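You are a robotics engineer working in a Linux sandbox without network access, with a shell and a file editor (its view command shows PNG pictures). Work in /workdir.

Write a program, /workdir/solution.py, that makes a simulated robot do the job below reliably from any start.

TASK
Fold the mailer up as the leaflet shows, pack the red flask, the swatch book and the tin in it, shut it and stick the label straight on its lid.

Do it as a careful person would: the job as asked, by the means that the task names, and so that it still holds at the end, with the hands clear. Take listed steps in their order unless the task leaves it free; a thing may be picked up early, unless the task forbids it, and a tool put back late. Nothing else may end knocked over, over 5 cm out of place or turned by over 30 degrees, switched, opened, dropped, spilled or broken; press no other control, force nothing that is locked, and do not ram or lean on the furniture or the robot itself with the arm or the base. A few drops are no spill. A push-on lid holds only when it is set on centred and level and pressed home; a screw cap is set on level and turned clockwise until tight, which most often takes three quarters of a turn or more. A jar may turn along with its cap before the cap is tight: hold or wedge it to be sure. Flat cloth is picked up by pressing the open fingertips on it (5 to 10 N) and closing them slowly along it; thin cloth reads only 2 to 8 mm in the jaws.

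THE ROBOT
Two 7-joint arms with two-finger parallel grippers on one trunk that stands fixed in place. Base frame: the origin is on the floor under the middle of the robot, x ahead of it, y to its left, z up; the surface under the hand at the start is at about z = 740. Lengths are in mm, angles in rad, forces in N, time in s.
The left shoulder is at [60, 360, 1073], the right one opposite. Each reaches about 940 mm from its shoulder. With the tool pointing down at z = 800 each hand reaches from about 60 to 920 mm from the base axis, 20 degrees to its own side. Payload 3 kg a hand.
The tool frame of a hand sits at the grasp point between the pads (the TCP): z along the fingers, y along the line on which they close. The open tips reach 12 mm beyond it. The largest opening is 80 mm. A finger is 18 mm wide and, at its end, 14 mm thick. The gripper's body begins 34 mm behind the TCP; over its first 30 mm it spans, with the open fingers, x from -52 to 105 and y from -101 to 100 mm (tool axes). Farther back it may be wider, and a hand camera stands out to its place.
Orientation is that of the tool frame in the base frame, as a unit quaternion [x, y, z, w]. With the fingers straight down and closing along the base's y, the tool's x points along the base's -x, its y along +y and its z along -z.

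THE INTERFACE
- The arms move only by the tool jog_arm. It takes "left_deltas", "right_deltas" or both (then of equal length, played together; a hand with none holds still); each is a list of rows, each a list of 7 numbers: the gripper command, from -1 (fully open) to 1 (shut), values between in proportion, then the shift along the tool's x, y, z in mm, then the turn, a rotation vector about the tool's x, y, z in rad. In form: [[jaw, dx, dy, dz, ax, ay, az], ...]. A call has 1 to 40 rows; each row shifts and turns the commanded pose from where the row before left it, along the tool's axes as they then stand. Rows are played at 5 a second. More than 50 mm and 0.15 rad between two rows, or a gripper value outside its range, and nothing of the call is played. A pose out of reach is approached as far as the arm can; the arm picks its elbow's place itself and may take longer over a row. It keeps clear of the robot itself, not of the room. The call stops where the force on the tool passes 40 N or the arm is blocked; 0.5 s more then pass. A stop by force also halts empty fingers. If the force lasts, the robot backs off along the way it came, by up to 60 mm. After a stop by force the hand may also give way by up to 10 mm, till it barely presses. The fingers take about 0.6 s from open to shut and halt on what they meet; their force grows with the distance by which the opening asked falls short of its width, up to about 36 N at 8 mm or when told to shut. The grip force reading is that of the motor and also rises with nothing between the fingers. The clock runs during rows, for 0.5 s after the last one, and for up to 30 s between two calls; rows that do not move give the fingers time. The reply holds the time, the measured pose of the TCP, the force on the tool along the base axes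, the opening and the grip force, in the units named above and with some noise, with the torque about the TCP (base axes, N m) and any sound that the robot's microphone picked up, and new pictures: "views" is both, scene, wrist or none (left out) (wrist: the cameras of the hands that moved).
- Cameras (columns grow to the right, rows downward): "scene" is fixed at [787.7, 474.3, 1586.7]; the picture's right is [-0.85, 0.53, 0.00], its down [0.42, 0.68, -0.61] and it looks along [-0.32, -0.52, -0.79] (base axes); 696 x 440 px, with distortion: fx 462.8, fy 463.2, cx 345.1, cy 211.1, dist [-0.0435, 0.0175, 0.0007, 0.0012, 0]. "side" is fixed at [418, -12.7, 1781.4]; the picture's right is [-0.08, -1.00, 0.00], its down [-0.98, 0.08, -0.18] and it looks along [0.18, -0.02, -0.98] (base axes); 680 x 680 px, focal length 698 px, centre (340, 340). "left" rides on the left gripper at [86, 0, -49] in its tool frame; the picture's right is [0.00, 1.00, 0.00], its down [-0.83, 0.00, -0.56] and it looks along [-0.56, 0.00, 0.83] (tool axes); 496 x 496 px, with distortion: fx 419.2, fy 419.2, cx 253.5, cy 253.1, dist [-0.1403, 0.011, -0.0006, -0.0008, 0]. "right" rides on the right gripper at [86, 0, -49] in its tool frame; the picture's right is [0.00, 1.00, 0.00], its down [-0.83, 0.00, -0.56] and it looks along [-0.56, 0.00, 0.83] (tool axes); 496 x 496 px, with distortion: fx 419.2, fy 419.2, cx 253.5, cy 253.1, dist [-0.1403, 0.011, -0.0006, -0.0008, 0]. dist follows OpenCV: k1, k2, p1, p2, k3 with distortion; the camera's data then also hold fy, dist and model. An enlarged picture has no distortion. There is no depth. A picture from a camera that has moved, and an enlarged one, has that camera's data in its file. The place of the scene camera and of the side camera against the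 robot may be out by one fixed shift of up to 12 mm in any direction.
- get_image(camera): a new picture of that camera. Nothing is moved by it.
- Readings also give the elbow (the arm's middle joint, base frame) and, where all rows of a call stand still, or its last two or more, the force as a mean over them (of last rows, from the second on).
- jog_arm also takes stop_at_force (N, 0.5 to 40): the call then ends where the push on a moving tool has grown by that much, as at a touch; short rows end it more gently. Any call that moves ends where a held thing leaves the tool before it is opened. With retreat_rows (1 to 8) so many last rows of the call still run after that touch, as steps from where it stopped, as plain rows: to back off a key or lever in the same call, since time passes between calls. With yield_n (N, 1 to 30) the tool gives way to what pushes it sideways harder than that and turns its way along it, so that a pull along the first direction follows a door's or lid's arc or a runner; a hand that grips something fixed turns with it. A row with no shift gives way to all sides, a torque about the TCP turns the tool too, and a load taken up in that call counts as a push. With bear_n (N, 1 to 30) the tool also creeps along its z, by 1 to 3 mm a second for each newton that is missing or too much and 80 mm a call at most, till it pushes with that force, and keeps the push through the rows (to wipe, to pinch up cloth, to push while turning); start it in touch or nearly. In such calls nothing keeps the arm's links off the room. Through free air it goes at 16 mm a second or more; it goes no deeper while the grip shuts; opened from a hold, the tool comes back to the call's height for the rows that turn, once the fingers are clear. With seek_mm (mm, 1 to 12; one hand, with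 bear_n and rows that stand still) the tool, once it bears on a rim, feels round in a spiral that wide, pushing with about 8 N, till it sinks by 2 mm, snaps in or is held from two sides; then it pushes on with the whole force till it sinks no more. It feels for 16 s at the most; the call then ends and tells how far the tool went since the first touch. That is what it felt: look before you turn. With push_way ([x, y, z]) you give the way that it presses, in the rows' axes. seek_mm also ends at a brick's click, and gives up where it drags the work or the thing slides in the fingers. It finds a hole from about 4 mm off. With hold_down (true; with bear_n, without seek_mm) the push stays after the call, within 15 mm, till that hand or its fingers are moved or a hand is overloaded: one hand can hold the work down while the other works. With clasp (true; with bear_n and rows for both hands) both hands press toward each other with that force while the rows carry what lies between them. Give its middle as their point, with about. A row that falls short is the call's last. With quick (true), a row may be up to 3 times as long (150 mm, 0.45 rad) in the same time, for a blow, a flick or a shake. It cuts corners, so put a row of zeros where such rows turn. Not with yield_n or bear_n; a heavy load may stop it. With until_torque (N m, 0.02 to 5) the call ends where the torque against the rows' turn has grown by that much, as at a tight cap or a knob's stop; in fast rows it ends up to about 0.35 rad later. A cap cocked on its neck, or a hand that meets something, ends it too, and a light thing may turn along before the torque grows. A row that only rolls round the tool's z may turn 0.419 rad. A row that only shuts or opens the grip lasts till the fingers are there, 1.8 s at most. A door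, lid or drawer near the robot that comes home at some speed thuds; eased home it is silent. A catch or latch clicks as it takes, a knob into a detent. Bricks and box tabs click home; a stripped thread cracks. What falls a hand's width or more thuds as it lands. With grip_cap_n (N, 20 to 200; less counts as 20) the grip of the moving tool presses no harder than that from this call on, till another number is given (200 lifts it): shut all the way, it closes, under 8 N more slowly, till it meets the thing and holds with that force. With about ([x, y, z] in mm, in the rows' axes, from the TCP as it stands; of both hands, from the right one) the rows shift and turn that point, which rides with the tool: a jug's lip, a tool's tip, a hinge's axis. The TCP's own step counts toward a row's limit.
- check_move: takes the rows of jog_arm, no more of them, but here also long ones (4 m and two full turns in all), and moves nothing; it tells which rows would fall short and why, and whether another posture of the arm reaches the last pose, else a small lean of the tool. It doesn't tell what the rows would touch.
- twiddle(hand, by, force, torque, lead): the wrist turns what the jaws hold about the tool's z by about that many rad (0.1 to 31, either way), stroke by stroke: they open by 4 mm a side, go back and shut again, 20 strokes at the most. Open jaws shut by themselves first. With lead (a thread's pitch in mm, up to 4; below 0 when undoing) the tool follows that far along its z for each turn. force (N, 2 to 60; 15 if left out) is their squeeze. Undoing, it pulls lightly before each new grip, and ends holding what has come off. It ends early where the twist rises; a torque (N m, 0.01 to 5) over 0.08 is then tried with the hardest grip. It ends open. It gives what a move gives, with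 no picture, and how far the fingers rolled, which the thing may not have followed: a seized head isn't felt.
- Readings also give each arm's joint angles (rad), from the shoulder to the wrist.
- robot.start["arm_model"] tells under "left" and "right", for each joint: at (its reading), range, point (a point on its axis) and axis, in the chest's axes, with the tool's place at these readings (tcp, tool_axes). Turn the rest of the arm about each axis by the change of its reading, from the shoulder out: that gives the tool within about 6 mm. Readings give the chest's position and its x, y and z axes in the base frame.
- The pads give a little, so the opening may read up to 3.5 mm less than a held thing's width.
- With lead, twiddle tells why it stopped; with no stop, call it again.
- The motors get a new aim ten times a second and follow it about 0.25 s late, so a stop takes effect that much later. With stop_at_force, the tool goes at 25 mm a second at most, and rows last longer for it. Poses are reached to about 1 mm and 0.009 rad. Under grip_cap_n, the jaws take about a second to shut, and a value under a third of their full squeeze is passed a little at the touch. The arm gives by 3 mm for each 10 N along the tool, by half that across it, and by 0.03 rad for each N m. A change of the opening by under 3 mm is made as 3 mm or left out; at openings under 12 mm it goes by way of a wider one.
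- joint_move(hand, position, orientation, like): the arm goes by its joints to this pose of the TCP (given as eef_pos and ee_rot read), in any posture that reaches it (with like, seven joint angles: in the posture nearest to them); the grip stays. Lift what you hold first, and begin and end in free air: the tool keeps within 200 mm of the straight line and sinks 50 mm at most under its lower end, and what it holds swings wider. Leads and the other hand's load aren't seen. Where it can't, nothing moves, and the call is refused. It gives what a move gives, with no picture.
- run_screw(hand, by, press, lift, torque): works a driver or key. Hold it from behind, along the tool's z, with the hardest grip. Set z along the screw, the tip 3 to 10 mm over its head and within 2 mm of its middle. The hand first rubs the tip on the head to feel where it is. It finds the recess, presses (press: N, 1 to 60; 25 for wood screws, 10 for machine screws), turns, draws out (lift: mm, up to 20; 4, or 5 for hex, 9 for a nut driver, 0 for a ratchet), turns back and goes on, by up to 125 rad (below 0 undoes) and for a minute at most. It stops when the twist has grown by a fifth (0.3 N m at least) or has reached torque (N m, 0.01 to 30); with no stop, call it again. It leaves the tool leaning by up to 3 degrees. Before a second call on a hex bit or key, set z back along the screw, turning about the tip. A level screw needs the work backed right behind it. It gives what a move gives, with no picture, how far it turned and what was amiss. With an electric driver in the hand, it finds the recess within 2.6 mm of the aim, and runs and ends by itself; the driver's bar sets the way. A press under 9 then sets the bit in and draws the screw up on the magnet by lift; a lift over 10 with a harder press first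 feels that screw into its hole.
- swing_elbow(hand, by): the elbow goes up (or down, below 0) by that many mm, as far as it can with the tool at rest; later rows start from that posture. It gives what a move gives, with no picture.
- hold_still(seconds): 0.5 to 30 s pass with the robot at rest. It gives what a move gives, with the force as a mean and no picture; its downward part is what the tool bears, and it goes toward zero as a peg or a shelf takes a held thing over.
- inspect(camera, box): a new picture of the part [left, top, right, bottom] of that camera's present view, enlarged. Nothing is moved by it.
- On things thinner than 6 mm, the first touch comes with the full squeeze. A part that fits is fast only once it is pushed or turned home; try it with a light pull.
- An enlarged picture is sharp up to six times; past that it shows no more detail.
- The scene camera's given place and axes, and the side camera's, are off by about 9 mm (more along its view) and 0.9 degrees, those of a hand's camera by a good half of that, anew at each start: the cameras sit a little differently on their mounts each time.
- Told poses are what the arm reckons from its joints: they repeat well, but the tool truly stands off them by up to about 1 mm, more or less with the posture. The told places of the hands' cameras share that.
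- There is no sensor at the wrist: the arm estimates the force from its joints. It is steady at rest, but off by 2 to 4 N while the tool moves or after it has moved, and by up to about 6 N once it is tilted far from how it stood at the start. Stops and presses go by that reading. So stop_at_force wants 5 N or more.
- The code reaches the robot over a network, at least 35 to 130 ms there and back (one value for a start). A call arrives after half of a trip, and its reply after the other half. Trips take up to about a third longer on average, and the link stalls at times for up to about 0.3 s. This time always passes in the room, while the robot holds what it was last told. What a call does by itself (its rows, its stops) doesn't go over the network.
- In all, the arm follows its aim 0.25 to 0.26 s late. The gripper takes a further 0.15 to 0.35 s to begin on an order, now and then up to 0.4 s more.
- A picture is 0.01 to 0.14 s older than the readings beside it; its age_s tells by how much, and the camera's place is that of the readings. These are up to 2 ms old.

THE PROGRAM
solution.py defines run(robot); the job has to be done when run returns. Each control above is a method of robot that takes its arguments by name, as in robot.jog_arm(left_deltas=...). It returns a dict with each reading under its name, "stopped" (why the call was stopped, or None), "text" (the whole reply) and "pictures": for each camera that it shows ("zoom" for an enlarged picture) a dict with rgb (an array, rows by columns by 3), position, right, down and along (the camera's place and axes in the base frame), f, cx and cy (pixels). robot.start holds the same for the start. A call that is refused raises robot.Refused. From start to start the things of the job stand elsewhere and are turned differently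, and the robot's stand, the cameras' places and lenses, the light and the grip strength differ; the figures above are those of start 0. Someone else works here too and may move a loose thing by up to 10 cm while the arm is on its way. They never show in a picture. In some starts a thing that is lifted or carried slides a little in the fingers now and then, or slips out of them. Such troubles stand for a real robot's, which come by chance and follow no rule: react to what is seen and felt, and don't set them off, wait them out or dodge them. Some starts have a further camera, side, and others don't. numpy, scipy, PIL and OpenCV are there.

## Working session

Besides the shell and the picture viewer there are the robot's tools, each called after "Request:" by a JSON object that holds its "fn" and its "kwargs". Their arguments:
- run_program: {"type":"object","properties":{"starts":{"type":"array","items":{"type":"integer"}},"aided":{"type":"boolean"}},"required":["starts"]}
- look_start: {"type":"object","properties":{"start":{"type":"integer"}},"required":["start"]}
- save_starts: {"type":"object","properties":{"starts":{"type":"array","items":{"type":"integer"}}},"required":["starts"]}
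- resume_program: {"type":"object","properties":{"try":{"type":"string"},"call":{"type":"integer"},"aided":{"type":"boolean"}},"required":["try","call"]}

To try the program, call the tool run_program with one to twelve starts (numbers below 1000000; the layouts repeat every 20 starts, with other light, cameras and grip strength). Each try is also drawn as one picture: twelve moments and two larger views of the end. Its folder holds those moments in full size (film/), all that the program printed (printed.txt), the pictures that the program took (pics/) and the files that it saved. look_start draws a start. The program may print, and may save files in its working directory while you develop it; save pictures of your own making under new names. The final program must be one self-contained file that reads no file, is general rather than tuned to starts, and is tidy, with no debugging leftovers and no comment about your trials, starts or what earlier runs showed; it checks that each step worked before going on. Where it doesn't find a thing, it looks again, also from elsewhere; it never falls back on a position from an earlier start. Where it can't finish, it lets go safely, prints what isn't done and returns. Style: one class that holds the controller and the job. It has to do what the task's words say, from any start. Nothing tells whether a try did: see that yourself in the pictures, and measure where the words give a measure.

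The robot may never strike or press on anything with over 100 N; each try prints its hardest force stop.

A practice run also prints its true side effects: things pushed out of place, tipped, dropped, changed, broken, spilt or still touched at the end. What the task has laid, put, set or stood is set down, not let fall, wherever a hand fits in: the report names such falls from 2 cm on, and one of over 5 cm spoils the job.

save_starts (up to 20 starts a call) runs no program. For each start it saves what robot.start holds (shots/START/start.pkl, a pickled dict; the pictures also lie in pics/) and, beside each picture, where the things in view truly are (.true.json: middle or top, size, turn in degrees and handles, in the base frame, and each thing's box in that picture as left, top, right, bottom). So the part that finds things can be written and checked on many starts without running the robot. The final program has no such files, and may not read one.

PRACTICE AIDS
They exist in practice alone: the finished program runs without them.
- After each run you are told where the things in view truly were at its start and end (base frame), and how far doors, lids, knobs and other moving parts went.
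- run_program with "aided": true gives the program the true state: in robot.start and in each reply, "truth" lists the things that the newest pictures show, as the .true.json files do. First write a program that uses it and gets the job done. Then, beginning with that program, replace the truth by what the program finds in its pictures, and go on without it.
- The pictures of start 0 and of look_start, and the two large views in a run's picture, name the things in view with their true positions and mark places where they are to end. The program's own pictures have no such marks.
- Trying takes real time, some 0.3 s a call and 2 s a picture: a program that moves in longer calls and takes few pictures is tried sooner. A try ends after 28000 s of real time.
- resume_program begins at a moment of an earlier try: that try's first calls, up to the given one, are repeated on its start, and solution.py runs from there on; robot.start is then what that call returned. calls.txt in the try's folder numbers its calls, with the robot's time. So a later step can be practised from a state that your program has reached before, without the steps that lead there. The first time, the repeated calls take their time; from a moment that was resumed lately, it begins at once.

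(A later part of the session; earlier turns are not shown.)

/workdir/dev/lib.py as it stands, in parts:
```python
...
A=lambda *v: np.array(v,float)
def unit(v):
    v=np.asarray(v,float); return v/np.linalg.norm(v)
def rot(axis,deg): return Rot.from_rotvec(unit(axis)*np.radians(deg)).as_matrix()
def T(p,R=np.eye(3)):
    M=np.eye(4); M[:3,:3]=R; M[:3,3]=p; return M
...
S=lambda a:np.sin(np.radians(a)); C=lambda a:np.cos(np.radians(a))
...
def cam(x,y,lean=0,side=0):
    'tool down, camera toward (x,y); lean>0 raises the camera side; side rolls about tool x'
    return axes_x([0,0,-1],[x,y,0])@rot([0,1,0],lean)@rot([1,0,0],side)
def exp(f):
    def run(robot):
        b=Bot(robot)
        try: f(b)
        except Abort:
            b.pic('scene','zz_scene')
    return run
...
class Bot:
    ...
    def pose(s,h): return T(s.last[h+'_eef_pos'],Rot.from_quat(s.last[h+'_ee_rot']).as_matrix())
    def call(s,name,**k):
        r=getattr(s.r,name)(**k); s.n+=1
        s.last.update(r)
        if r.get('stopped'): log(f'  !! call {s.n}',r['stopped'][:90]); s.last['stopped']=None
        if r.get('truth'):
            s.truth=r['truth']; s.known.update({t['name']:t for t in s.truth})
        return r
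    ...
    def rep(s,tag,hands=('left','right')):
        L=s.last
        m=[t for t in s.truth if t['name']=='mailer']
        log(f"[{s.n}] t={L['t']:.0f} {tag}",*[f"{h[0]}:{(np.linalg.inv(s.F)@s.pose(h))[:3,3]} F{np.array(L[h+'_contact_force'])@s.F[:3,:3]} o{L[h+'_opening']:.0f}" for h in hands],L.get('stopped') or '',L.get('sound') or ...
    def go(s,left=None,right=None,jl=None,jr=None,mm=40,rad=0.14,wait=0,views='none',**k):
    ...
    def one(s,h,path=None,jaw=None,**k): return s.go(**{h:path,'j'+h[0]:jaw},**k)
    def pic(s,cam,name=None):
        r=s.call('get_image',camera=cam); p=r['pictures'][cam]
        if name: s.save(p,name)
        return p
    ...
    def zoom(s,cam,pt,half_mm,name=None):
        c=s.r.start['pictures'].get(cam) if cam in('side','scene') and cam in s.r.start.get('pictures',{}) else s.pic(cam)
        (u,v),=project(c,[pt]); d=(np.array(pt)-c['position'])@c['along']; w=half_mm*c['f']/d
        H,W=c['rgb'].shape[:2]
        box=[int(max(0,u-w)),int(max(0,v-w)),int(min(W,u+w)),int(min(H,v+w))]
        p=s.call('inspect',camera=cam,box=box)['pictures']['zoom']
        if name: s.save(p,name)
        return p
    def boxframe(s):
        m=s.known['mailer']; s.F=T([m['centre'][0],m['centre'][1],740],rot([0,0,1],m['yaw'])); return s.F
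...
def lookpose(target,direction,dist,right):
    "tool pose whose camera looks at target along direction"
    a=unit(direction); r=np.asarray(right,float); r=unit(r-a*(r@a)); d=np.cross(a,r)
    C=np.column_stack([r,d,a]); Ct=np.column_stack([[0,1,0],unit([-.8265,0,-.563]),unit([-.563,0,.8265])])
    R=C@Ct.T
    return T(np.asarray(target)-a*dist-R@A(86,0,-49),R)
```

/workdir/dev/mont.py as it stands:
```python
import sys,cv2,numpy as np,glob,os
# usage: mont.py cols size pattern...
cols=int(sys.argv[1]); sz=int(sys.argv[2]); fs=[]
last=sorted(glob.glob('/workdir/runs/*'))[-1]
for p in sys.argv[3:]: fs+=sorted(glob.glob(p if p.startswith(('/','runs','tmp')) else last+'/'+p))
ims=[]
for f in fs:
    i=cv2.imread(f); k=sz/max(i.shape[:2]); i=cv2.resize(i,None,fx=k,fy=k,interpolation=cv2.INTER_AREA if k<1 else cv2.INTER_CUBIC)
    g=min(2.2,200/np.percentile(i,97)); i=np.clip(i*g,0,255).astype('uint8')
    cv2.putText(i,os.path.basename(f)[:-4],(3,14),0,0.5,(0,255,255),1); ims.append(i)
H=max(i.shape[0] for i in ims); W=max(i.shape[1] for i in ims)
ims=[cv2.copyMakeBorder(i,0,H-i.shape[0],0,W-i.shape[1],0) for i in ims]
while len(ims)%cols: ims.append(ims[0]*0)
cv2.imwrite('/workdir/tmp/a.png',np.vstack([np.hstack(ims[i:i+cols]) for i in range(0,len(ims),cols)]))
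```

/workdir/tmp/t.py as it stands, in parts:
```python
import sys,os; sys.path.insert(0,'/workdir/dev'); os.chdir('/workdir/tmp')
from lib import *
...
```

```bash
cd /workdir; cat > dev/job.py <<'E'
import sys,os; sys.path.insert(0,'/workdir/dev')
from lib import *
VAR=int(os.getcwd().split('start')[-1])//20 if 'start' in os.getcwd() else 0
def chain(ang,s,L=(55,109.5,48),p=(56.5,1.5)):
    p=A(*p); a=0
    for l,d in zip(L,ang):
        a+=d; u=A(C(a),S(a))
        if s<=l+1e-6: return p+u*s,a
        p=p+u*l; s-=l
    return p,a
def interp(K,n):
    K=np.array(K,float); return [K[i]+(K[i+1]-K[i])*j/n[i] for i in range(len(K)-1) for j in range(1,n[i]+1)]
OTHER={'left':'right','right':'left'}
class Job(Bot):
    def front(b):
        B=b.B; RL=cam(1,0); RR=cam(0,1,-20); x=28; yh=40
        L=lambda y,z:B((x,y-54,z),RL)
        P=lambda a,r:L(-56.5-r*C(a),12.7+r*S(a))
        b.go(right=B((x,yh,70),RR),left=L(-118,70),jl=80,jr=80)
        b.go(right=B((x,yh,23),RR),left=L(-118,18),mm=15)
        b.go(right=B((x,yh,9.8),RR),left=P(0,59),mm=2,wait=2); b.rep('hold')
        b.go(left=P(0,53.5),mm=1.5,wait=1)
        b.go(left=[P(a,53.5-a/40) for a in np.arange(2.5,53,2.5)],wait=5); b.rep('50',['left'])
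        b.go(left=[P(a,53.5) for a in range(48,24,-4)]+[P(20,57),P(16,62)],wait=1); b.rep('off',['left'])
        b.go(left=[L(-114,12.7+8),L(-108,12.7+8)]+[P(a,np.interp(a,[12,45,90],[51,46,41])) for a in range(15,91,5)],wait=2); b.rep('90',['left'])
        b.go(left=[P(a,41) for a in range(95,141,5)],wait=2); b.rep('140')
        b.call('hold_still',seconds=8)
        b.go(left=[P(a,41) for a in range(130,79,-10)]+[L(-100,54),L(-110,90)],wait=2); b.rep('off',['left'])
        b.go(right=B((x,yh,40),RR),mm=10)
    def back(b):
        B=b.B; F=b.F; R1=cam(1,0); RH=cam(0,-1,-18); yh=-28
        def edge(ang,pre,sag):
            p,a=chain(ang,212.5); return B((0,p[0]+1.5*S(a)+14-pre,p[1]-0.8-sag+12),R1)
        def corner(y,h,lean=20):
            R=cam(0,1,-lean); return B(A(0,y,h)-R@A(-7,0,12),R)
        def polar(r,a,u=18): return corner(56.5+r*C(a)-u*S(20),1.5+r*S(a)-u*C(20))
        def P3(a): return corner(56.5+47*C(a)+1.5*S(a),1.5+47*S(a)-1.5*C(a),np.interp(a,[90,160],[28,22]))
        b.go(right=[B((28,100,90),cam(0,1)),B((0,290,70),R1)],left=B((0,-110,110),cam(1,-1)),jr=0)
        b.go(left=[B((0,yh+10,100),RH),B((0,yh,50),RH)])
        b.go(left=B((0,yh,23),RH),right=B((0,290,18),R1),mm=10)
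        b.go(left=B((0,yh,9.5),RH),right=[B((0,288,12.7),R1)],mm=2,wait=2); b.rep('hold')
        b.go(right=edge((0,0,0),1.2,0),mm=1.5,wait=1)
        P1=[edge(k[:3],k[3],k[4]) for k in interp([(0,0,0,1.2,0),(4,4,1.4,1.5,0),(7,8,3,2,0),(7,38,5,1.5,0),(3,16,2,1.5,0)],[6,3,8,4])]
        b.go(right=P1[:17],wait=2); b.rep(f'P1',['right'])
        b.go(right=P1[17:]+[B((0,295,55),R1)],wait=2); b.rep(f'P1 off',['right'])
        P15=[polar(222,6),polar(214,6)]+[polar(np.interp(a,[6,25,60,90,105],[210,209,206,200,198]),a) for a in (8,10,13,16,20,25,30,36,42,48,54,60,66,72,78,84,90,96,102)]
        b.go(right=[B((0,300,45),cam(0,1,-20))]+P15,wait=2); b.rep(f'P15',['right'])
        b.go(right=[polar(198,a) for a in range(96,40,-8)]+[corner(240,110),corner(240,30,28)]); b.rep(f'P15 off',['right'])
        b.go(right=[corner(y,h,28) for y,h in((190,12),(136,10),(115,27),(88,41),(68,46))],mm=15); b.rep('P2',['right'])
        b.go(right=[P3(a) for a in range(85,146,5)],wait=2); b.rep('P3')
        b.call('hold_still',seconds=8); b.pic('scene','a2')
        b.go(right=[P3(x) for x in range(140,79,-10)]+[corner(150,46,28),corner(220,60,28)],wait=3); b.rep('off')
        b.go(left=B((0,yh,30),RH),mm=10)
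        b.go(left=[B((0,yh+10,90),RH),B((0,-60,120),RH)],right=corner(260,200,0)); b.rep('clear')
    def grip_front(b,sg,lean=12):
        "sg=+1: the left hand holds at -X so that the right hand can work at +X"
        h='left' if sg>0 else 'right'; R=cam(-sg,0,-lean)
        b.one(h,[b.B((-sg*85,-59,120),R)],jaw=40)
        b.one(h,[b.B((-sg*60,-59,33),R)],mm=15)
        b.one(h,b.B((-sg*60,-56.5,33),R),jaw=0,wait=5); b.rep('grip')
def job(f):
    def run(robot):
        b=Job(robot)
        try: f(b)
        except Abort: b.pic('scene','zz_scene')
    return run
E
cat > solution.py <<'E'
import sys,os; sys.path.insert(0,'/workdir/dev')
from job import *
@job
def run(b):
    b.boxframe(); b.front(); b.boxframe(); b.back(); b.boxframe(); b.pic('scene','a3')
    b.go(right=T((500,-400,1000),cam(-1,0)))
    b.grip_front(1)
    FB=T((540,20,740),rot([0,0,1],-90)); G=np.linalg.inv(b.F)@b.cmd['left']
    up=T((0,0,3))
    b.go(left=[up@b.cmd['left'],up@FB@G],mm=15,rad=.08); b.F=FB
    b.go(left=T((0,0,-1))@FB@G,mm=2,wait=2); b.pic('scene','a4'); b.pic('side','a5'); b.rep('B')
E
```

```text
(no output)
```

Request:
{"fn": "run_program", "kwargs": {"starts": [18], "aided": true}}

```text
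start 18: the program ran to its end; ended at 106 s after 36 calls; force stops 0; side effects: proof box front is still touched; picture: runs/024_start18/film.png
truly, at the start (base frame, mm): mailer middle [542.0, 18.0, 742.0], turned -149.0 degrees; red flask middle [513.0, 276.0, 749.0], turned 25.0 degrees; mailer inside top [544.0, 15.0, 743.0], turned -149.0 degrees; swatch book middle [590.0, 340.0, 748.0], turned 2.0 degrees; tin middle [415.0, 385.0, 749.0], turned -53.0 degrees; label middle [451.0, -357.0, 815.0], turned -65.0 degrees; mailer tuck flap middle [667.0, -192.0, 741.0], turned to 0.0 degrees (shut 90.0, open 0.0); mailer lid middle [627.0, -125.0, 742.0], turned to 0.0 degrees (shut 90.0, open 0.0); mailer left lid wing middle [715.0, -74.0, 742.0], turned to 0.0 degrees (shut 90.0, open 0.0); mailer right lid wing middle [540.0, -178.0, 742.0], turned to -0.0 degrees (shut 90.0, open 0.0); mailer back wall middle [585.0, -54.0, 742.0], turned to -0.1 degrees (shut 90.0, open 0.0); mailer left front ear middle [598.0, 148.0, 742.0], turned to -0.0 degrees (shut 90.0, open 0.0); label feeder middle [491.0, -338.0, 777.0], turned -65.0 degrees; mailer left back ear middle [683.0, 6.0, 742.0], turned to -0.0 degrees (shut 90.0, open 0.0); mailer right back ear middle [486.0, -112.0, 742.0], turned to -0.0 degrees (shut 90.0, open 0.0); mailer leaflet middle [882.0, 18.0, 873.0], turned -90.0 degrees
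truly, at the end (base frame, mm): mailer middle [540.0, 21.0, 741.0], turned -90.0 degrees; red flask middle [509.0, 283.0, 749.0], turned 18.0 degrees; mailer inside top [544.0, 21.0, 743.0], turned -90.0 degrees; swatch book middle [590.0, 340.0, 748.0], turned 2.0 degrees; tin middle [415.0, 385.0, 749.0], turned -53.0 degrees; label middle [451.0, -357.0, 815.0], turned -65.0 degrees; mailer left front ear middle [483.0, 135.0, 768.0], turned to -0.0 degrees (shut 90.0, open 0.0); mailer front wall middle [483.0, 21.0, 769.0], turned to 89.6 degrees (shut 90.0, open 0.0); mailer left outer wall middle [540.0, 142.0, 742.0], turned to 0.2 degrees (shut 90.0, open 0.0); mailer left wall top middle [540.0, 172.0, 742.0], turned to -0.0 degrees (shut 90.0, open 0.0); mailer left back ear middle [604.0, 135.0, 767.0], turned to -0.9 degrees (shut 90.0, open 0.0); mailer back wall middle [604.0, 20.0, 768.0], turned to 74.3 degrees (shut 90.0, open 0.0); mailer left inner wall middle [540.0, 203.0, 742.0], turned to -0.0 degrees (shut 90.0, open 0.0); mailer right front ear middle [483.0, -94.0, 768.0], turned to -0.1 degrees (shut 90.0, open 0.0); mailer left lid wing middle [636.0, 122.0, 845.0], turned to -0.0 degrees (shut 90.0, open 0.0); mailer lid middle [636.0, 20.0, 844.0], turned to -10.9 degrees (shut 90.0, open 0.0)
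truly, parts that move: mailer tuck flap turns from 90 (shut) to 0 (open) degrees: 0 at the start, -1.4 to 5.8 on the way, -1.4 at the end; mailer lid turns from 90 (shut) to 0 (open) degrees: 0 at the start, -36.3 to 45.7 on the way, -10.9 at the end; mailer left lid wing turns from 90 (shut) to 0 (open) degrees: 0 at the start, 0 to 0 on the way, -0 at the end; mailer right lid wing turns from 90 (shut) to 0 (open) degrees: -0 at the start, -0 to -0 on the way, -0 at the end; mailer back wall turns from 90 (shut) to 0 (open) degrees: -0.1 at the start, -0.1 to 137.7 on the way, 74.3 at the end; mailer left front ear turns from 90 (shut) to 0 (open) degrees: -0 at the start, -0 to -0 on the way, -0 at the end; mailer left back ear turns from 90 (shut) to 0 (open) degrees: -0 at the start, -6.2 to -0 on the way, -0.9 at the end; mailer right back ear turns from 90 (shut) to 0 (open) degrees: -0 at the start, -6.2 to 0.1 on the way, -0.9 at the end
```

```bash
cd /workdir; dev/L 250
```

```text
/workdir/runs/024_start18
[3] t=8 hold l:[  28.1 -169.9   12.3] F[ 0.2 -0.5  0.6] o80 r:[28.  39.3 17.4] F[ 6.9 -1.1 18.2] o80   |  ([542.0, 18.0, 741.0], -149.0, 0)
[5] t=15 50 l:[  27.3 -144.2   52.8] F[-0.8 -7.3 -1.7] o79   | fw=46 row=1 ([546.0, 15.0, 742.0], -149.0, 0)
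[6] t=18 off l:[  28.2 -169.5   29. ] F[0.9 0.5 0. ] o80   | fw=19 row=1 ([545.0, 16.0, 741.0], -149.0, 0)
[7] t=22 90 l:[  27.5 -110.7   54.9] F[ 0.5 -4.5  2. ] o79   | fw=87 row=1 ([546.0, 16.0, 741.0], -149.0, 0)
[8] t=25 140 l:[ 27.1 -81.7  43.5] F[  3.3 -16.3  13.5] o79 r:[25.6 43.9 17.1] F[-0.8  7.5 15.6] o80   | fw=129 ([546.0, 15.0, 741.0], -150.0, 0)
[10] t=36 off l:[  28.6 -164.1   88.8] F[ 0.4  0.9 -1.8] o80   | fw=76 ([545.0, 17.0, 741.0], -149.0, 0)
[15] t=48 hold l:[  0.1 -27.7  17.1] F[ 2.5 -6.1 21.5] o80 r:[ -0.2 287.1  12.5] F[0.6 0.7 1.4] o0   | fw=76 ([544.0, 17.0, 741.0], -149.0, 0)
[17] t=55 P1 r:[ -0.2 233.4 134.5] F[0.2 6.1 2.3] o0   | bw=6 fw=76 l=39 tf=6 ([544.0, 17.0, 741.0], -149.0, 0)
[18] t=57 P1 off r:[ -0.2 293.5  54.2] F[0.5 0.3 1.1] o0   | fw=76 l=15 tf=1 ([544.0, 17.0, 741.0], -149.0, 0)
[19] t=64 P15 r:[  0.8  19.2 188.1] F[1.3 1.1 1.9] o0   | bw=72 fw=76 l=46 tf=3 ([545.0, 17.0, 741.0], -149.0, 0)
[20] t=67 P15 off r:[ -0.6 250.6  38. ] F[ 0.   1.6 -0.6] o0   | bw=31 fw=76 l=21 tf=1 ([545.0, 17.0, 741.0], -149.0, 0)
[21] t=71 P2 r:[ 0.4 79.8 53.4] F[ 0.4  4.8 -0.7] o0   | bw=81 fw=76 l=22 ([545.0, 17.0, 741.0], -149.0, 0)
[22] t=74 P3 l:[ -0.4 -27.1  17.1] F[ 1.  -4.5 20.8] o80 r:[-0.3 35.  44. ] F[ 6.1 13.9 12.2] o0   | bw=137 fw=76 lbe=-4 l=-34 rbe=-4 ([545.0, 17.0, 741.0], -149.0, 0)
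[25] t=87 off l:[ -0.8 -27.3  17.2] F[ 1.5 -3.6 20.6] o80 r:[ -0.3 231.2  67.6] F[-0.4 -0.3  1.3] o0   | bw=78 fw=76 l=-11 ([545.0, 18.0, 741.0], -149.0, 0)
[27] t=90 clear l:[  0.3 -60.3 118.8] F[-0.1  0.5 -1. ] o80 r:[ -0.1 266.3 211.5] F[ 1.6 -1.4 -0.6] o0   | bw=78 fw=76 l=-11 tf=-1 ([545.0, 18.0, 741.0], -149.0, 0)
[32] t=101 grip l:[-59.8 -56.7  32.1] F[0.2 0.3 0.3] o3 r:[253.5 335.2 259.4] F[ 0.6 -0.2 -0.6] o0   | bw=75 fw=90 l=-11 ([544.0, 18.0, 742.0], -149.0, 0)
[36] t=105 B l:[-60.3 -56.4  31.9] F[-0.8 -0.8  3.9] o3 r:[419.9 -39.7 259.4] F[ 1.1 -1.7  0.3] o0   | bw=74 fw=90 l=-11 ([540.0, 21.0, 741.0], -90.0, 0)
```

```bash
cd /workdir; cat runs/024_start18/calls.txt | tail -8 | cut -c1-150; python3 dev/mont.py 2 600 a2.png a3.png a4.png a5.png
```

```text
29 93.9 s jog_arm
30 96.9 s jog_arm
31 98.9 s jog_arm
32 100.7 s jog_arm
33 104.0 s jog_arm
34 105.4 s jog_arm
35 105.5 s get_image
36 105.7 s get_image
```

View /workdir/tmp/a.png

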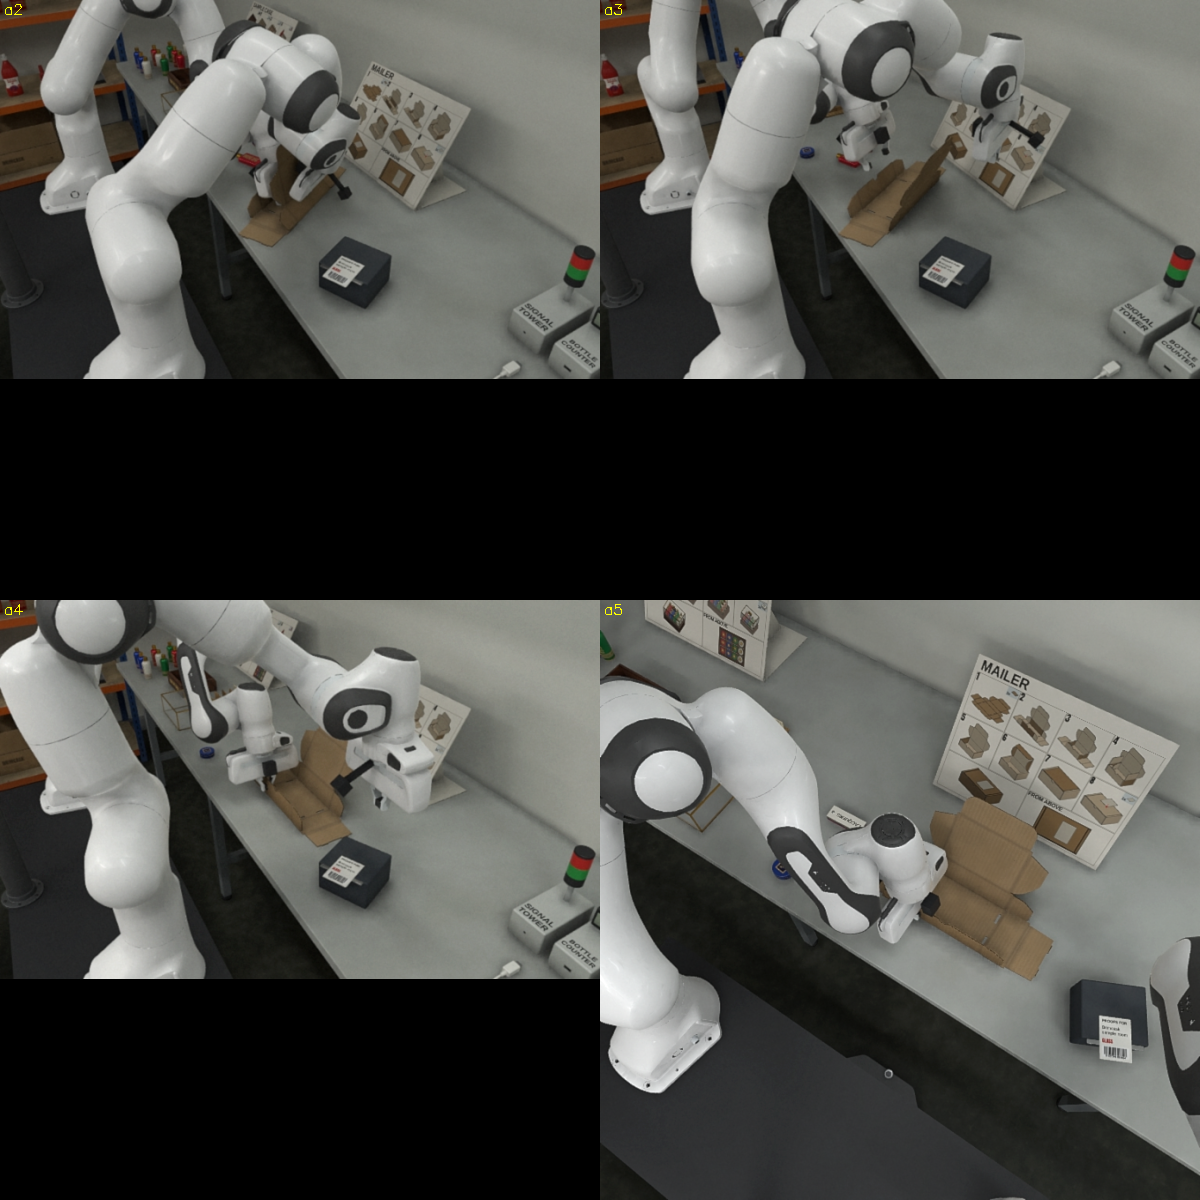

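```bash
cd /workdir; cat > dev/model.py <<'E'
import sys; sys.path.insert(0,'/workdir/dev')
import numpy as np, cv2
from scipy.spatial.transform import Rotation as Rot
def rect(x0,x1,y0,y1): return [(x0,y0),(x1,y0),(x1,y1),(x0,y1)]
# name: parent, hinge point, outward direction, outline
PAN={'floor':(None,None,None,rect(-93,93,-56.5,56.5)),
 'front':('floor',(0,-56.5),(0,-1),rect(-90.5,90.5,-111.5,-56.5)),
 'back':('floor',(0,56.5),(0,1),rect(-90.5,90.5,56.5,111.5)),
 'lid':('back',(0,111.5),(0,1),rect(-82.5,82.5,111.5,221)),
 'tuck':('lid',(0,221),(0,1),[(-77.5,221),(77.5,221),(77.5,251),(72.2,263.7),(59.5,269),(-59.5,269),(-72.2,263.7),(-77.5,251)])}
for s,n in((1,'R'),(-1,'L')):
    m=lambda P,t=1:[(s*x,t*y) for x,y in P]
    ear=[(90.5,59),(143,59),(143,93),(118,108),(90.5,110)]
    PAN['wing'+n]=('lid',(s*82.5,0),(s,0),m([(82.5,114),(95,118),(108,127),(120,146),(128,163),(128,199),(82.5,214)]))
    PAN['fear'+n]=('front',(s*90.5,0),(s,0),m(ear,-1)); PAN['bear'+n]=('back',(s*90.5,0),(s,0),m(ear))
    PAN['outer'+n]=('floor',(s*93,0),(s,0),m(rect(93,148,-58,58)))
    PAN['top'+n]=('outer'+n,(s*148,0),(s,0),m(rect(148,155,-55,55)))
    PAN['inner'+n]=('top'+n,(s*155,0),(s,0),m([(155,-54),(208,-50.5),(208,50.5),(155,54)]))
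def frames(ang):
    G={}
    for n,(p,h,d,_) in PAN.items():
        if p is None: G[n]=np.eye(4); continue
        M=np.eye(4); M[:3,:3]=Rot.from_rotvec(np.radians(ang.get(n,0))*np.array([d[1],-d[0],0.])).as_matrix(); c=np.array([*h,1.5]); M[:3,3]=c-M[:3,:3]@c
        G[n]=G[p]@M
    return G
def _cloud(P,st=3):
    P=np.array(P,float); lo,hi=P.min(0),P.max(0)
    g=np.array([(x,y) for x in np.arange(lo[0],hi[0],st) for y in np.arange(lo[1],hi[1],st) if cv2.pointPolygonTest(P.astype('float32'),(float(x),float(y)),False)>=0])
    e=np.vstack([np.linspace(a,b,int(np.linalg.norm(a-b)/1.5)+2) for a,b in zip(P,np.roll(P,-1,0))])
    g=np.vstack([g,e]); return np.c_[g,np.full(len(g),1.5)]
CL={n:_cloud(v[3]) for n,v in PAN.items()}
def clouds(ang):
    G=frames(ang); return {n:CL[n]@G[n][:3,:3].T+G[n][:3,3] for n in PAN}
def sbox(P,lo,hi):
    d=np.maximum(np.array(lo)-P,P-np.array(hi)); return np.linalg.norm(np.maximum(d,0),axis=1)+np.minimum(d.max(1),0)
BOX={'palm':((-31,-100,-100),(31,100,-34)),'small':((-52,-25,-95),(-30,25,-47)),'cam':((72,-16,-66),(105,16,-35)),'mount':((30,-10,-100),(90,10,-60)),'flange':((-42,-42,-260),(42,42,-100))}
def hand(P,w):
    out={n:sbox(P,*b) for n,b in BOX.items()}
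    for s,n in((1,'f+'),(-1,'f-')):
        y=s*P[:,1]-w/2; th=np.interp(P[:,2],[-24,12],[26,14])
        d=np.stack([np.abs(P[:,0])-np.interp(P[:,2],[-24,12],[10.5,9]),np.maximum(-y,y-th),np.maximum(P[:,2]-12,-34-P[:,2])],1)
        out[n]=np.linalg.norm(np.maximum(d,0),axis=1)+np.minimum(d.max(1),0)
    return out
def handpts(w):
    pts={}
    B=dict(BOX); B['f+']=((-9,w/2,-34),(9,w/2+14,12)); B['f-']=((-9,-w/2-14,-34),(9,-w/2,12))
    for n,(lo,hi) in B.items():
        g=np.stack(np.meshgrid(*[np.linspace(a,b,int((b-a)/7)+2) for a,b in zip(lo,hi)]),-1).reshape(-1,3)
        pts[n]=g[((g==lo)|(g==hi)).any(1)]
    return pts
def near(Th,w,ang,lim=8,other=None):
    "parts of a hand at Th (box frame) that come within lim of a panel face, the table or the other hand"
    Ti=np.linalg.inv(Th); out=[]
    cl={n:(P,1.5) for n,P in clouds(ang).items()}
    if other: cl.update({'O'+n:(P@other[0][:3,:3].T+other[0][:3,3],0) for n,P in handpts(other[1]).items()})
    for n,(P,t) in cl.items():
        for k,d in hand(P@Ti[:3,:3].T+Ti[:3,3],w).items():
            if d.min()-t<lim: out.append((round(d.min()-t),k,n))
    for k,P in handpts(w).items():
        z=(P@Th[:3,:3].T+Th[:3,3])[:,2].min()
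        if z<lim: out.append((round(z),k,'table'))
    return ' '.join(f'{k}/{n}:{d}' for d,k,n in sorted(out))
E
cat > /tmp/t.py <<'E'
import sys,os; sys.path.insert(0,'/workdir/dev'); os.chdir('/tmp')
from lib import *; from model import *
H=T((-60,-56.5,32),cam(-1,0,-12))
ang=dict(front=90,back=80,lid=-11)
print('holder',near(H,3,ang))
def ear(front,a,yaw,lean,side=0,r=36,z=12,w=80,gap=0):
    # inner finger's back face on the ear; a: ear angle; yaw: turn of the hand from 'camera outward' to 'camera front'
    t=-1 if front else 1
    u=A(C(a),-t*S(a),0); n=A(S(a),t*C(a),0)
    R=rot([0,0,1],-yaw)@cam(1,0,lean,side)
    f=-1 if (R[:,1]@A(C(45),S(45),0))>0 else 1
    ext=9*abs(R[:,0]@n)+7*abs(R[:,1]@n)
    c=A(90.5,t*56.5,z)+r*u+(1.5+ext+gap)*n
    return T(c-R@A(0,f*(w/2+7),12),R)
print('back ear')
for a,yaw,lean in[(0,0,-20),(15,15,-20),(30,30,-20),(45,45,-15),(60,60,-10),(75,75,-5),(90,90,0),(115,90,0),(140,90,0)]:
    print(a,near(ear(0,a,yaw,lean,z=14,gap=1),80,{**ang,'bearR':a},other=(H,3)))
print('front ear')
for a in(0,30,60,90,115,140):
    print(a,near(ear(1,a,90,0,z=16,gap=1),80,{**ang,'bearR':85,'fearR':a},other=(H,3)))
E
python3 /tmp/t.py
```

```text
holder f+/front:0 f-/front:0 palm/front:2 palm/fearL:3 cam/fearL:7
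back ear
0 f+/bearR:-11 small/wingR:-6 flange/wingR:-3 palm/wingR:-3 f+/outerR:8
15 f+/bearR:-11 small/wingR:-11 palm/wingR:5 flange/wingR:7 f+/outerR:8
30 f+/bearR:-12 small/wingR:-7 f+/outerR:8
45 f+/bearR:-11 small/wingR:-5
60 f+/bearR:-12 small/wingR:-2 palm/bearR:6
75 f+/bearR:-12 small/wingR:1 palm/bearR:3
90 f+/bearR:-11 palm/bearR:2 small/wingR:5
115 f+/bearR:-6 small/wingR:1 palm/bearR:2 cam/fearR:6
140 small/wingR:-3 f+/bearR:-1 palm/bearR:3 cam/fearR:5
front ear
0 f+/fearR:-1 palm/front:4 palm/fearR:6
30 f+/fearR:-5 palm/front:4 palm/fearR:5
60 f+/fearR:-7 palm/front:4 palm/fearR:6
90 f+/fearR:-10 palm/fearR:6 palm/front:6
115 f+/fearR:-7 palm/fearR:6 palm/front:7
140 f+/fearR:-4 palm/front:5 palm/fearR:6
```

```bash
cd /workdir; python3 - <<'E'
s=open('dev/job.py').read()
s=s.replace("def job(f):",'''    def fin(b,sg,c,w=80,fwd=0,out=0):
        "pose of the working hand (camera to the front) with the middle of its inner fingertip at c"
        R=rot([0,1,0],sg*out)@cam(0,-1,-fwd)
        return b.B(A(sg*c[0],c[1],c[2])-R@A(0,sg*(w/2+7),12),R)
    def earpose(b,sg,t,a,gap=0,r=None,z=31,wall=90):
        r=r or np.interp(a,[0,40,70],[43,42,37])
        fwd=np.interp(a,[10,70],[33,0])*(t>0); out=np.interp(a,[10,70],[14,0])*(t>0)
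        u=A(C(a),-t*S(a),0); n=A(S(a),t*C(a),0)
        ext=9*abs(C(a))+11*S(a)+fwd/5
        c=A(90.5,t*(56.5+42*C(wall)),z)+r*u+(1.5+ext+gap)*n
        return b.fin(sg,c,80,fwd,out)
    def ear(b,sg,t,wall,peak=138,dwell=8):
        h='right' if sg>0 else 'left'; E=lambda a,**k:b.earpose(sg,t,a,wall=wall,**k)
        up=T((0,0,60))
        b.one(h,[up@E(0,gap=6,r=72),E(0,gap=6,r=72)],jaw=80,mm=30)
        b.one(h,[E(0,gap=6)]+[E(a) for a in np.linspace(0,peak,21)],mm=10,wait=2); b.rep(f'ear{t} peak')
        b.call('hold_still',seconds=dwell)
        b.one(h,[E(a) for a in np.linspace(peak,65,7)]+[E(65,gap=15)],wait=1); b.rep(f'ear{t} off',[h])
def job(f):''')
open('dev/job.py','w').write(s)
E
cat > /tmp/t.py <<'E'
import sys,os; sys.path.insert(0,'/workdir/dev'); os.chdir('/tmp')
from job import *; from model import *
b=Job.__new__(Job)
H=T((-60,-56.5,32),cam(-1,0,-12))
for bw in(84,74):
  ang=dict(front=90,back=bw,lid=-10)
  print(near(b.earpose(1,1,0,gap=6,wall=bw),80,ang))
  for a in(0,15,30,50,70,90,115,138): print(a,near(b.earpose(1,1,a,wall=bw),80,{**ang,'bearR':a},other=(H,3)))
for a in(0,30,60,90,115,138): print(a,near(b.earpose(1,-1,a),80,{**ang,'bearR':85,'fearR':a},other=(H,3)))
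E
python3 /tmp/t.py
cat > solution.py <<'E'
import sys,os; sys.path.insert(0,'/workdir/dev')
from job import *
@job
def run(b):
    b.boxframe()
    b.go(left=T((0,0,-3))@b.cmd['left'],mm=1,wait=1); b.rep('press')
    b.go(right=b.fin(1,(180,0,150)),jr=80)
    b.ear(1,1,75); b.ear(1,-1,90)
    b.go(right=b.fin(1,(230,0,70))); b.pic('side','a1'); b.pic('right','a2');  b.rep('ears')
E
```

```text
palm/wingR:-10 cam/innerR:-2 cam/table:-1 f+/bearR:-1 f-/table:2 cam/topR:5
0 palm/wingR:-6 f+/bearR:-5 cam/innerR:-2 cam/table:-1 f-/table:2 cam/topR:5
15 f+/bearR:-3 palm/wingR:-1 cam/innerR:2 f-/table:4 cam/table:5
30 f+/bearR:-2 palm/wingR:2
50 f+/bearR:-1 palm/wingR:5 palm/lid:6
70 f+/bearR:-2 palm/lid:4 palm/wingR:4
90 f+/bearR:-4 small/wingR:-2
115 f+/bearR:-2 small/wingR:-2
138 small/wingR:-5 f+/bearR:-1
cam/innerR:-3 palm/wingR:-3 cam/table:-1 f+/bearR:-1 f-/table:2 cam/topR:5
0 f+/bearR:-5 cam/innerR:-3 cam/table:-1 f-/table:2 palm/wingR:2 cam/topR:5
15 f+/bearR:-4 cam/innerR:2 f-/table:4 cam/table:5 palm/wingR:8
30 f+/bearR:-2
50 f+/bearR:-2
70 f+/bearR:-4
90 f+/bearR:-5 small/wingR:5
115 f+/bearR:-2 small/wingR:7
138 f+/bearR:-1 small/wingR:3
0 f+/fearR:-1
30 f+/fearR:-1
60 f+/fearR:-1
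90 f+/fearR:-3
115 f+/fearR:-2
138 f+/fearR:-1
```

Request:
{"fn": "resume_program", "kwargs": {"try": "024_start18", "call": 36, "aided": true}}

```text
start 18: the program ran to its end; ended at 150 s after 13 calls; force stops 0; side effects: proof label feed is still touched; proof box front is still touched; picture: runs/025_start18/film.png
truly, at the start (base frame, mm): mailer middle [542.0, 18.0, 742.0], turned -149.0 degrees; red flask middle [513.0, 276.0, 749.0], turned 25.0 degrees; mailer inside top [544.0, 15.0, 743.0], turned -149.0 degrees; swatch book middle [590.0, 340.0, 748.0], turned 2.0 degrees; tin middle [415.0, 385.0, 749.0], turned -53.0 degrees; label middle [451.0, -357.0, 815.0], turned -65.0 degrees; mailer tuck flap middle [667.0, -192.0, 741.0], turned to 0.0 degrees (shut 90.0, open 0.0); mailer lid middle [627.0, -125.0, 742.0], turned to 0.0 degrees (shut 90.0, open 0.0); mailer left lid wing middle [715.0, -74.0, 742.0], turned to 0.0 degrees (shut 90.0, open 0.0); mailer right lid wing middle [540.0, -178.0, 742.0], turned to -0.0 degrees (shut 90.0, open 0.0); mailer back wall middle [585.0, -54.0, 742.0], turned to -0.1 degrees (shut 90.0, open 0.0); mailer left front ear middle [598.0, 148.0, 742.0], turned to -0.0 degrees (shut 90.0, open 0.0); label feeder middle [491.0, -338.0, 777.0], turned -65.0 degrees; mailer left back ear middle [683.0, 6.0, 742.0], turned to -0.0 degrees (shut 90.0, open 0.0); mailer right back ear middle [486.0, -112.0, 742.0], turned to -0.0 degrees (shut 90.0, open 0.0); mailer leaflet middle [882.0, 18.0, 873.0], turned -90.0 degrees
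truly, at the end (base frame, mm): mailer middle [540.0, 21.0, 742.0], turned -90.0 degrees; red flask middle [508.0, 287.0, 749.0], turned 14.0 degrees; mailer inside top [544.0, 21.0, 743.0], turned -90.0 degrees; swatch book middle [590.0, 340.0, 748.0], turned 2.0 degrees; tin middle [415.0, 385.0, 749.0], turned -53.0 degrees; label middle [453.0, -385.0, 815.0], turned -79.0 degrees; mailer left front ear middle [483.0, 136.0, 768.0], turned to -0.0 degrees (shut 90.0, open 0.0); mailer front wall middle [483.0, 21.0, 769.0], turned to 89.9 degrees (shut 90.0, open 0.0); mailer left outer wall middle [540.0, 142.0, 742.0], turned to 0.1 degrees (shut 90.0, open 0.0); mailer left wall top middle [539.0, 173.0, 742.0], turned to -0.0 degrees (shut 90.0, open 0.0); mailer right inner wall middle [540.0, -161.0, 742.0], turned to -0.0 degrees (shut 90.0, open 0.0); mailer back wall middle [602.0, 21.0, 769.0], turned to 77.5 degrees (shut 90.0, open 0.0); label feeder middle [497.0, -376.0, 777.0], turned -79.0 degrees; mailer left inner wall middle [539.0, 203.0, 742.0], turned to -0.0 degrees (shut 90.0, open 0.0); mailer right wall top middle [540.0, -131.0, 742.0], turned to -0.0 degrees (shut 90.0, open 0.0); mailer right front ear middle [508.0, -74.0, 768.0], turned to 78.2 degrees (shut 90.0, open 0.0)
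truly, parts that move: mailer tuck flap turns from 90 (shut) to 0 (open) degrees: 0 at the start, -1.4 to 5.8 on the way, -1.4 at the end; mailer lid turns from 90 (shut) to 0 (open) degrees: 0 at the start, -36.3 to 45.7 on the way, -10.9 at the end; mailer left lid wing turns from 90 (shut) to 0 (open) degrees: 0 at the start, 0 to 0 on the way, -0 at the end; mailer right lid wing turns from 90 (shut) to 0 (open) degrees: -0 at the start, -0 to 8.6 on the way, 0.5 at the end; mailer back wall turns from 90 (shut) to 0 (open) degrees: -0.1 at the start, -0.1 to 137.7 on the way, 77.5 at the end; mailer left front ear turns from 90 (shut) to 0 (open) degrees: -0 at the start, -0 to -0 on the way, -0 at the end; mailer left back ear turns from 90 (shut) to 0 (open) degrees: -0 at the start, -6.2 to -0 on the way, -0.9 at the end; mailer right back ear turns from 90 (shut) to 0 (open) degrees: -0 at the start, -6.2 to 106.1 on the way, 61.4 at the end
```

```bash
cd /workdir; dev/L 250
```

```text
/workdir/runs/025_start18
[1] t=107 press l:[-59.2 -56.1  31.6] F[-1.9 -2.7 12.5] o3 r:[420.9 -39.7 259.6] F[ 0.7 -1.7  0.4] o0   | bw=74 fw=90 l=-11 ([540.0, 21.0, 741.0], -90.0, 0)
[4] t=118 ear1 peak l:[-61.5 -54.6  31.6] F[-5.3  0.3 10.7] o4 r:[123.7  35.2  44.2] F[9.9 1.5 1.2] o80   | fw=90 rbe=106 rlw=8 ([549.0, 31.0, 741.0], -83.0, 0)
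[6] t=129 ear1 off r:[181.6  47.5  41.9] F[ 0.6 -1.3  0.2] o80   | fw=90 rbe=62 ([541.0, 22.0, 742.0], -89.0, 0)
[8] t=137 ear-1 peak l:[-59.1 -56.4  31.7] F[-2.9 -1.9 10.9] o3 r:[119.9 -18.7  42.5] F[ 1.4 -1.6 -0.1] o80   | fw=90 rbe=62 rfe=133 ([540.0, 22.0, 742.0], -89.0, 0)
[10] t=148 ear-1 off r:[180.3 -33.2  42.3] F[ 1.2 -1.   0.5] o80   | fw=90 rbe=61 rfe=78 ([540.0, 21.0, 741.0], -90.0, 0)
[13] t=149 ears l:[-59.  -56.4  31.7] F[-3.1 -1.8 10.2] o3 r:[273.8   2.   81. ] F[-6.2  0.6 -3.4] o79   | bw=78 fw=90 ([540.0, 21.0, 742.0], -90.0, 0)
```

```bash
cd /workdir; ls runs/025_start18/film; cat > solution.py <<'E'
import sys,os; sys.path.insert(0,'/workdir/dev')
from job import *
@job
def run(b):
    c=b.pic('side'); log(c['position'],c['along'])
    P=A(520,-330,1020); d=unit(P-c['position'])
    for n,R in(('a1',cam(1,0)),('a2',cam(0,1)),('a3',cam(-1,0)),('a4',cam(0,-1))):
        b.go(right=T(P,R),jr=80,wait=2); b.zoom('side',P+A(0,0,70),150,n)
    for n,R in(('a5',cam(0,-1,60)),('a6',cam(0,-1,-60))):
        b.go(right=T(P,R),jr=80,wait=2); b.zoom('side',P-R[:,2]*70,150,n)
E
```

```text
00_0s.png
01_15s.png
02_22s.png
03_42s.png
04_55s.png
05_71s.png
06_83s.png
07_94s.png
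08_107s.png
09_126s.png
10_137s.png
11_150s.png
```

Request:
{"fn": "resume_program", "kwargs": {"try": "024_start18", "call": 36}}

```text
start 18: the program ran to its end; ended at 122 s after 13 calls; force stops 0; side effects: proof box front is still touched; picture: runs/026_start18/film.png
truly, at the start (base frame, mm): mailer middle [542.0, 18.0, 742.0], turned -149.0 degrees; red flask middle [513.0, 276.0, 749.0], turned 25.0 degrees; mailer inside top [544.0, 15.0, 743.0], turned -149.0 degrees; swatch book middle [590.0, 340.0, 748.0], turned 2.0 degrees; tin middle [415.0, 385.0, 749.0], turned -53.0 degrees; label middle [451.0, -357.0, 815.0], turned -65.0 degrees; mailer tuck flap middle [667.0, -192.0, 741.0], turned to 0.0 degrees (shut 90.0, open 0.0); mailer lid middle [627.0, -125.0, 742.0], turned to 0.0 degrees (shut 90.0, open 0.0); mailer left lid wing middle [715.0, -74.0, 742.0], turned to 0.0 degrees (shut 90.0, open 0.0); mailer right lid wing middle [540.0, -178.0, 742.0], turned to -0.0 degrees (shut 90.0, open 0.0); mailer back wall middle [585.0, -54.0, 742.0], turned to -0.1 degrees (shut 90.0, open 0.0); mailer left front ear middle [598.0, 148.0, 742.0], turned to -0.0 degrees (shut 90.0, open 0.0); label feeder middle [491.0, -338.0, 777.0], turned -65.0 degrees; mailer left back ear middle [683.0, 6.0, 742.0], turned to -0.0 degrees (shut 90.0, open 0.0); mailer right back ear middle [486.0, -112.0, 742.0], turned to -0.0 degrees (shut 90.0, open 0.0); mailer leaflet middle [882.0, 18.0, 873.0], turned -90.0 degrees
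truly, at the end (base frame, mm): mailer middle [539.0, 20.0, 742.0], turned -90.0 degrees; mailer inside top [543.0, 20.0, 743.0], turned -90.0 degrees; swatch book middle [590.0, 340.0, 748.0], turned 2.0 degrees; tin middle [415.0, 385.0, 749.0], turned -53.0 degrees; label middle [451.0, -357.0, 815.0], turned -65.0 degrees; mailer left front ear middle [483.0, 135.0, 768.0], turned to -0.0 degrees (shut 90.0, open 0.0); mailer front wall middle [483.0, 21.0, 769.0], turned to 89.6 degrees (shut 90.0, open 0.0); mailer left outer wall middle [540.0, 141.0, 742.0], turned to 0.2 degrees (shut 90.0, open 0.0); mailer back wall middle [604.0, 20.0, 768.0], turned to 72.7 degrees (shut 90.0, open 0.0); mailer left inner wall middle [540.0, 203.0, 742.0], turned to -0.0 degrees (shut 90.0, open 0.0); mailer right front ear middle [482.0, -94.0, 768.0], turned to -0.1 degrees (shut 90.0, open 0.0); mailer left lid wing middle [639.0, 122.0, 843.0], turned to -0.0 degrees (shut 90.0, open 0.0); mailer lid middle [638.0, 20.0, 843.0], turned to -10.9 degrees (shut 90.0, open 0.0); mailer right outer wall middle [539.0, -101.0, 742.0], turned to 0.0 degrees (shut 90.0, open 0.0); mailer right back ear middle [604.0, -95.0, 766.0], turned to -0.9 degrees (shut 90.0, open 0.0); mailer right wall top middle [539.0, -132.0, 742.0], turned to -0.0 degrees (shut 90.0, open 0.0)
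truly, parts that move: mailer tuck flap turns from 90 (shut) to 0 (open) degrees: 0 at the start, 0 to 0 on the way, 0 at the end; mailer lid turns from 90 (shut) to 0 (open) degrees: 0 at the start, -10.9 to 0 on the way, -10.9 at the end; mailer left lid wing turns from 90 (shut) to 0 (open) degrees: 0 at the start, 0 to 0 on the way, -0 at the end; mailer right lid wing turns from 90 (shut) to 0 (open) degrees: -0 at the start, -0 to -0 on the way, -0 at the end; mailer back wall turns from 90 (shut) to 0 (open) degrees: -0.1 at the start, -0.1 to 74.3 on the way, 72.7 at the end; mailer left front ear turns from 90 (shut) to 0 (open) degrees: -0 at the start, -0 to -0 on the way, -0 at the end; mailer left back ear turns from 90 (shut) to 0 (open) degrees: -0 at the start, -0.9 to -0 on the way, -0.9 at the end; mailer right back ear turns from 90 (shut) to 0 (open) degrees: -0 at the start, -0.9 to -0 on the way, -0.9 at the end
```

```bash
cd /workdir; dev/L 250; python3 dev/mont.py 3 450 'a?.png'
```

```text
/workdir/runs/026_start18
[ 132.6 -102.2 1764.4] [ 0.3  0.2 -0.9]
```

View /workdir/tmp/a.png

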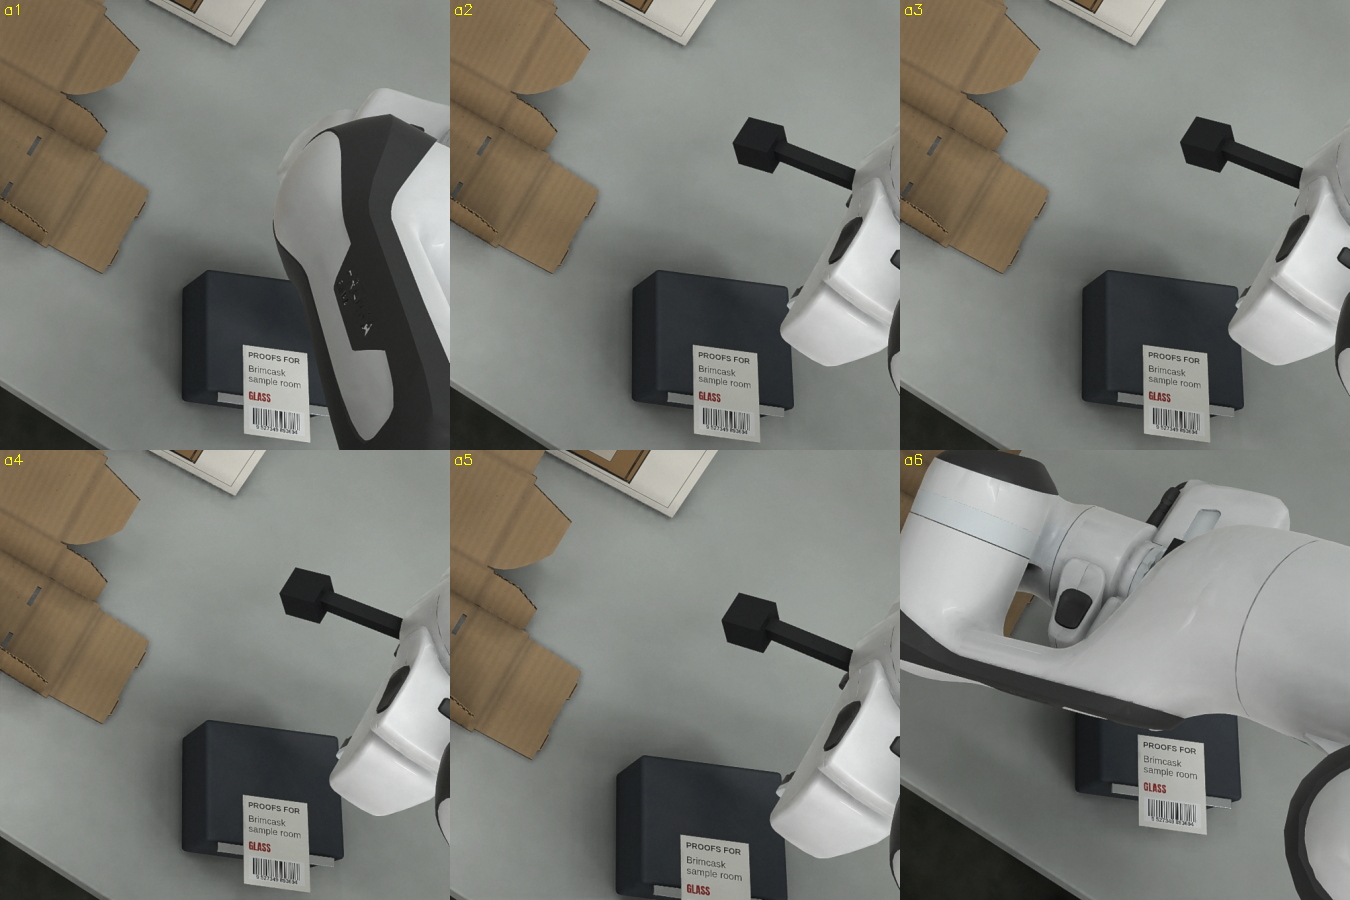

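```bash
cd /workdir; ls runs/002_start5/pics runs/003_start0/pics runs/004_start5 runs/004_start5/pics tmp | head -70; cat runs/003_start0/solution.py | head -40
```

```text
runs/002_start5/pics:
000_left.json
000_left.png
000_right.json
000_right.png
000_scene.json
000_scene.png
000_side.json
000_side.png
001_zoom.json
001_zoom.png
002_zoom.json
002_zoom.png
003_zoom.json
003_zoom.png
004_zoom.json
004_zoom.png
005_zoom.json
005_zoom.png
006_zoom.json
006_zoom.png
007_zoom.json
007_zoom.png

runs/003_start0/pics:
000_left.json
000_left.png
000_right.json
000_right.png
000_scene.json
000_scene.png
000_side.json
000_side.png
001_zoom.json
001_zoom.png
002_zoom.json
002_zoom.png
003_zoom.json
003_zoom.png
004_zoom.json
004_zoom.png
005_zoom.json
005_zoom.png
006_zoom.json
006_zoom.png
007_zoom.json
007_zoom.png
008_zoom.json
008_zoom.png
009_zoom.json
009_zoom.png
010_zoom.json
010_zoom.png

runs/004_start5:
b0.pkl
b0.png
b1.pkl
b1.png
b2.pkl
b2.png
b3.pkl
b3.png
calls.txt
film
film.png
h0.pkl
h0.png
h1.pkl
h1.png
import numpy as np, cv2, pickle, os
def run(robot):
    def z(cam,box,name):
        r=robot.inspect(camera=cam,box=box)
    for y in (5,70):
        for x in (255,335,410,480):
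            z('side',[x,y-5,x+90,y+70],'a')
    z('side',[270,115,410,195],'c')
    z('side',[410,110,550,190],'d')
```

```bash
cd /workdir; cat > solution.py <<'E'
import sys,os; sys.path.insert(0,'/workdir/dev')
from job import *
@job
def run(b):
    P=A(520,-200,1000)
    L=lookpose(P+A(0,0,70),(0,-1,-0.15),400,(-1,0,0))
    b.go(right=T(P,cam(-1,0)),left=L,jr=80,wait=2)
    for n,R in(('a1',cam(-1,0)),('a2',cam(0,-1)),('a3',cam(0,-1,-55))):
        b.go(right=T(P,R),wait=2); p=b.pic('left',n); pickle.dump(b.pose('right'),open(n+'T.pkl','wb'))
E
```

```text
(no output)
```

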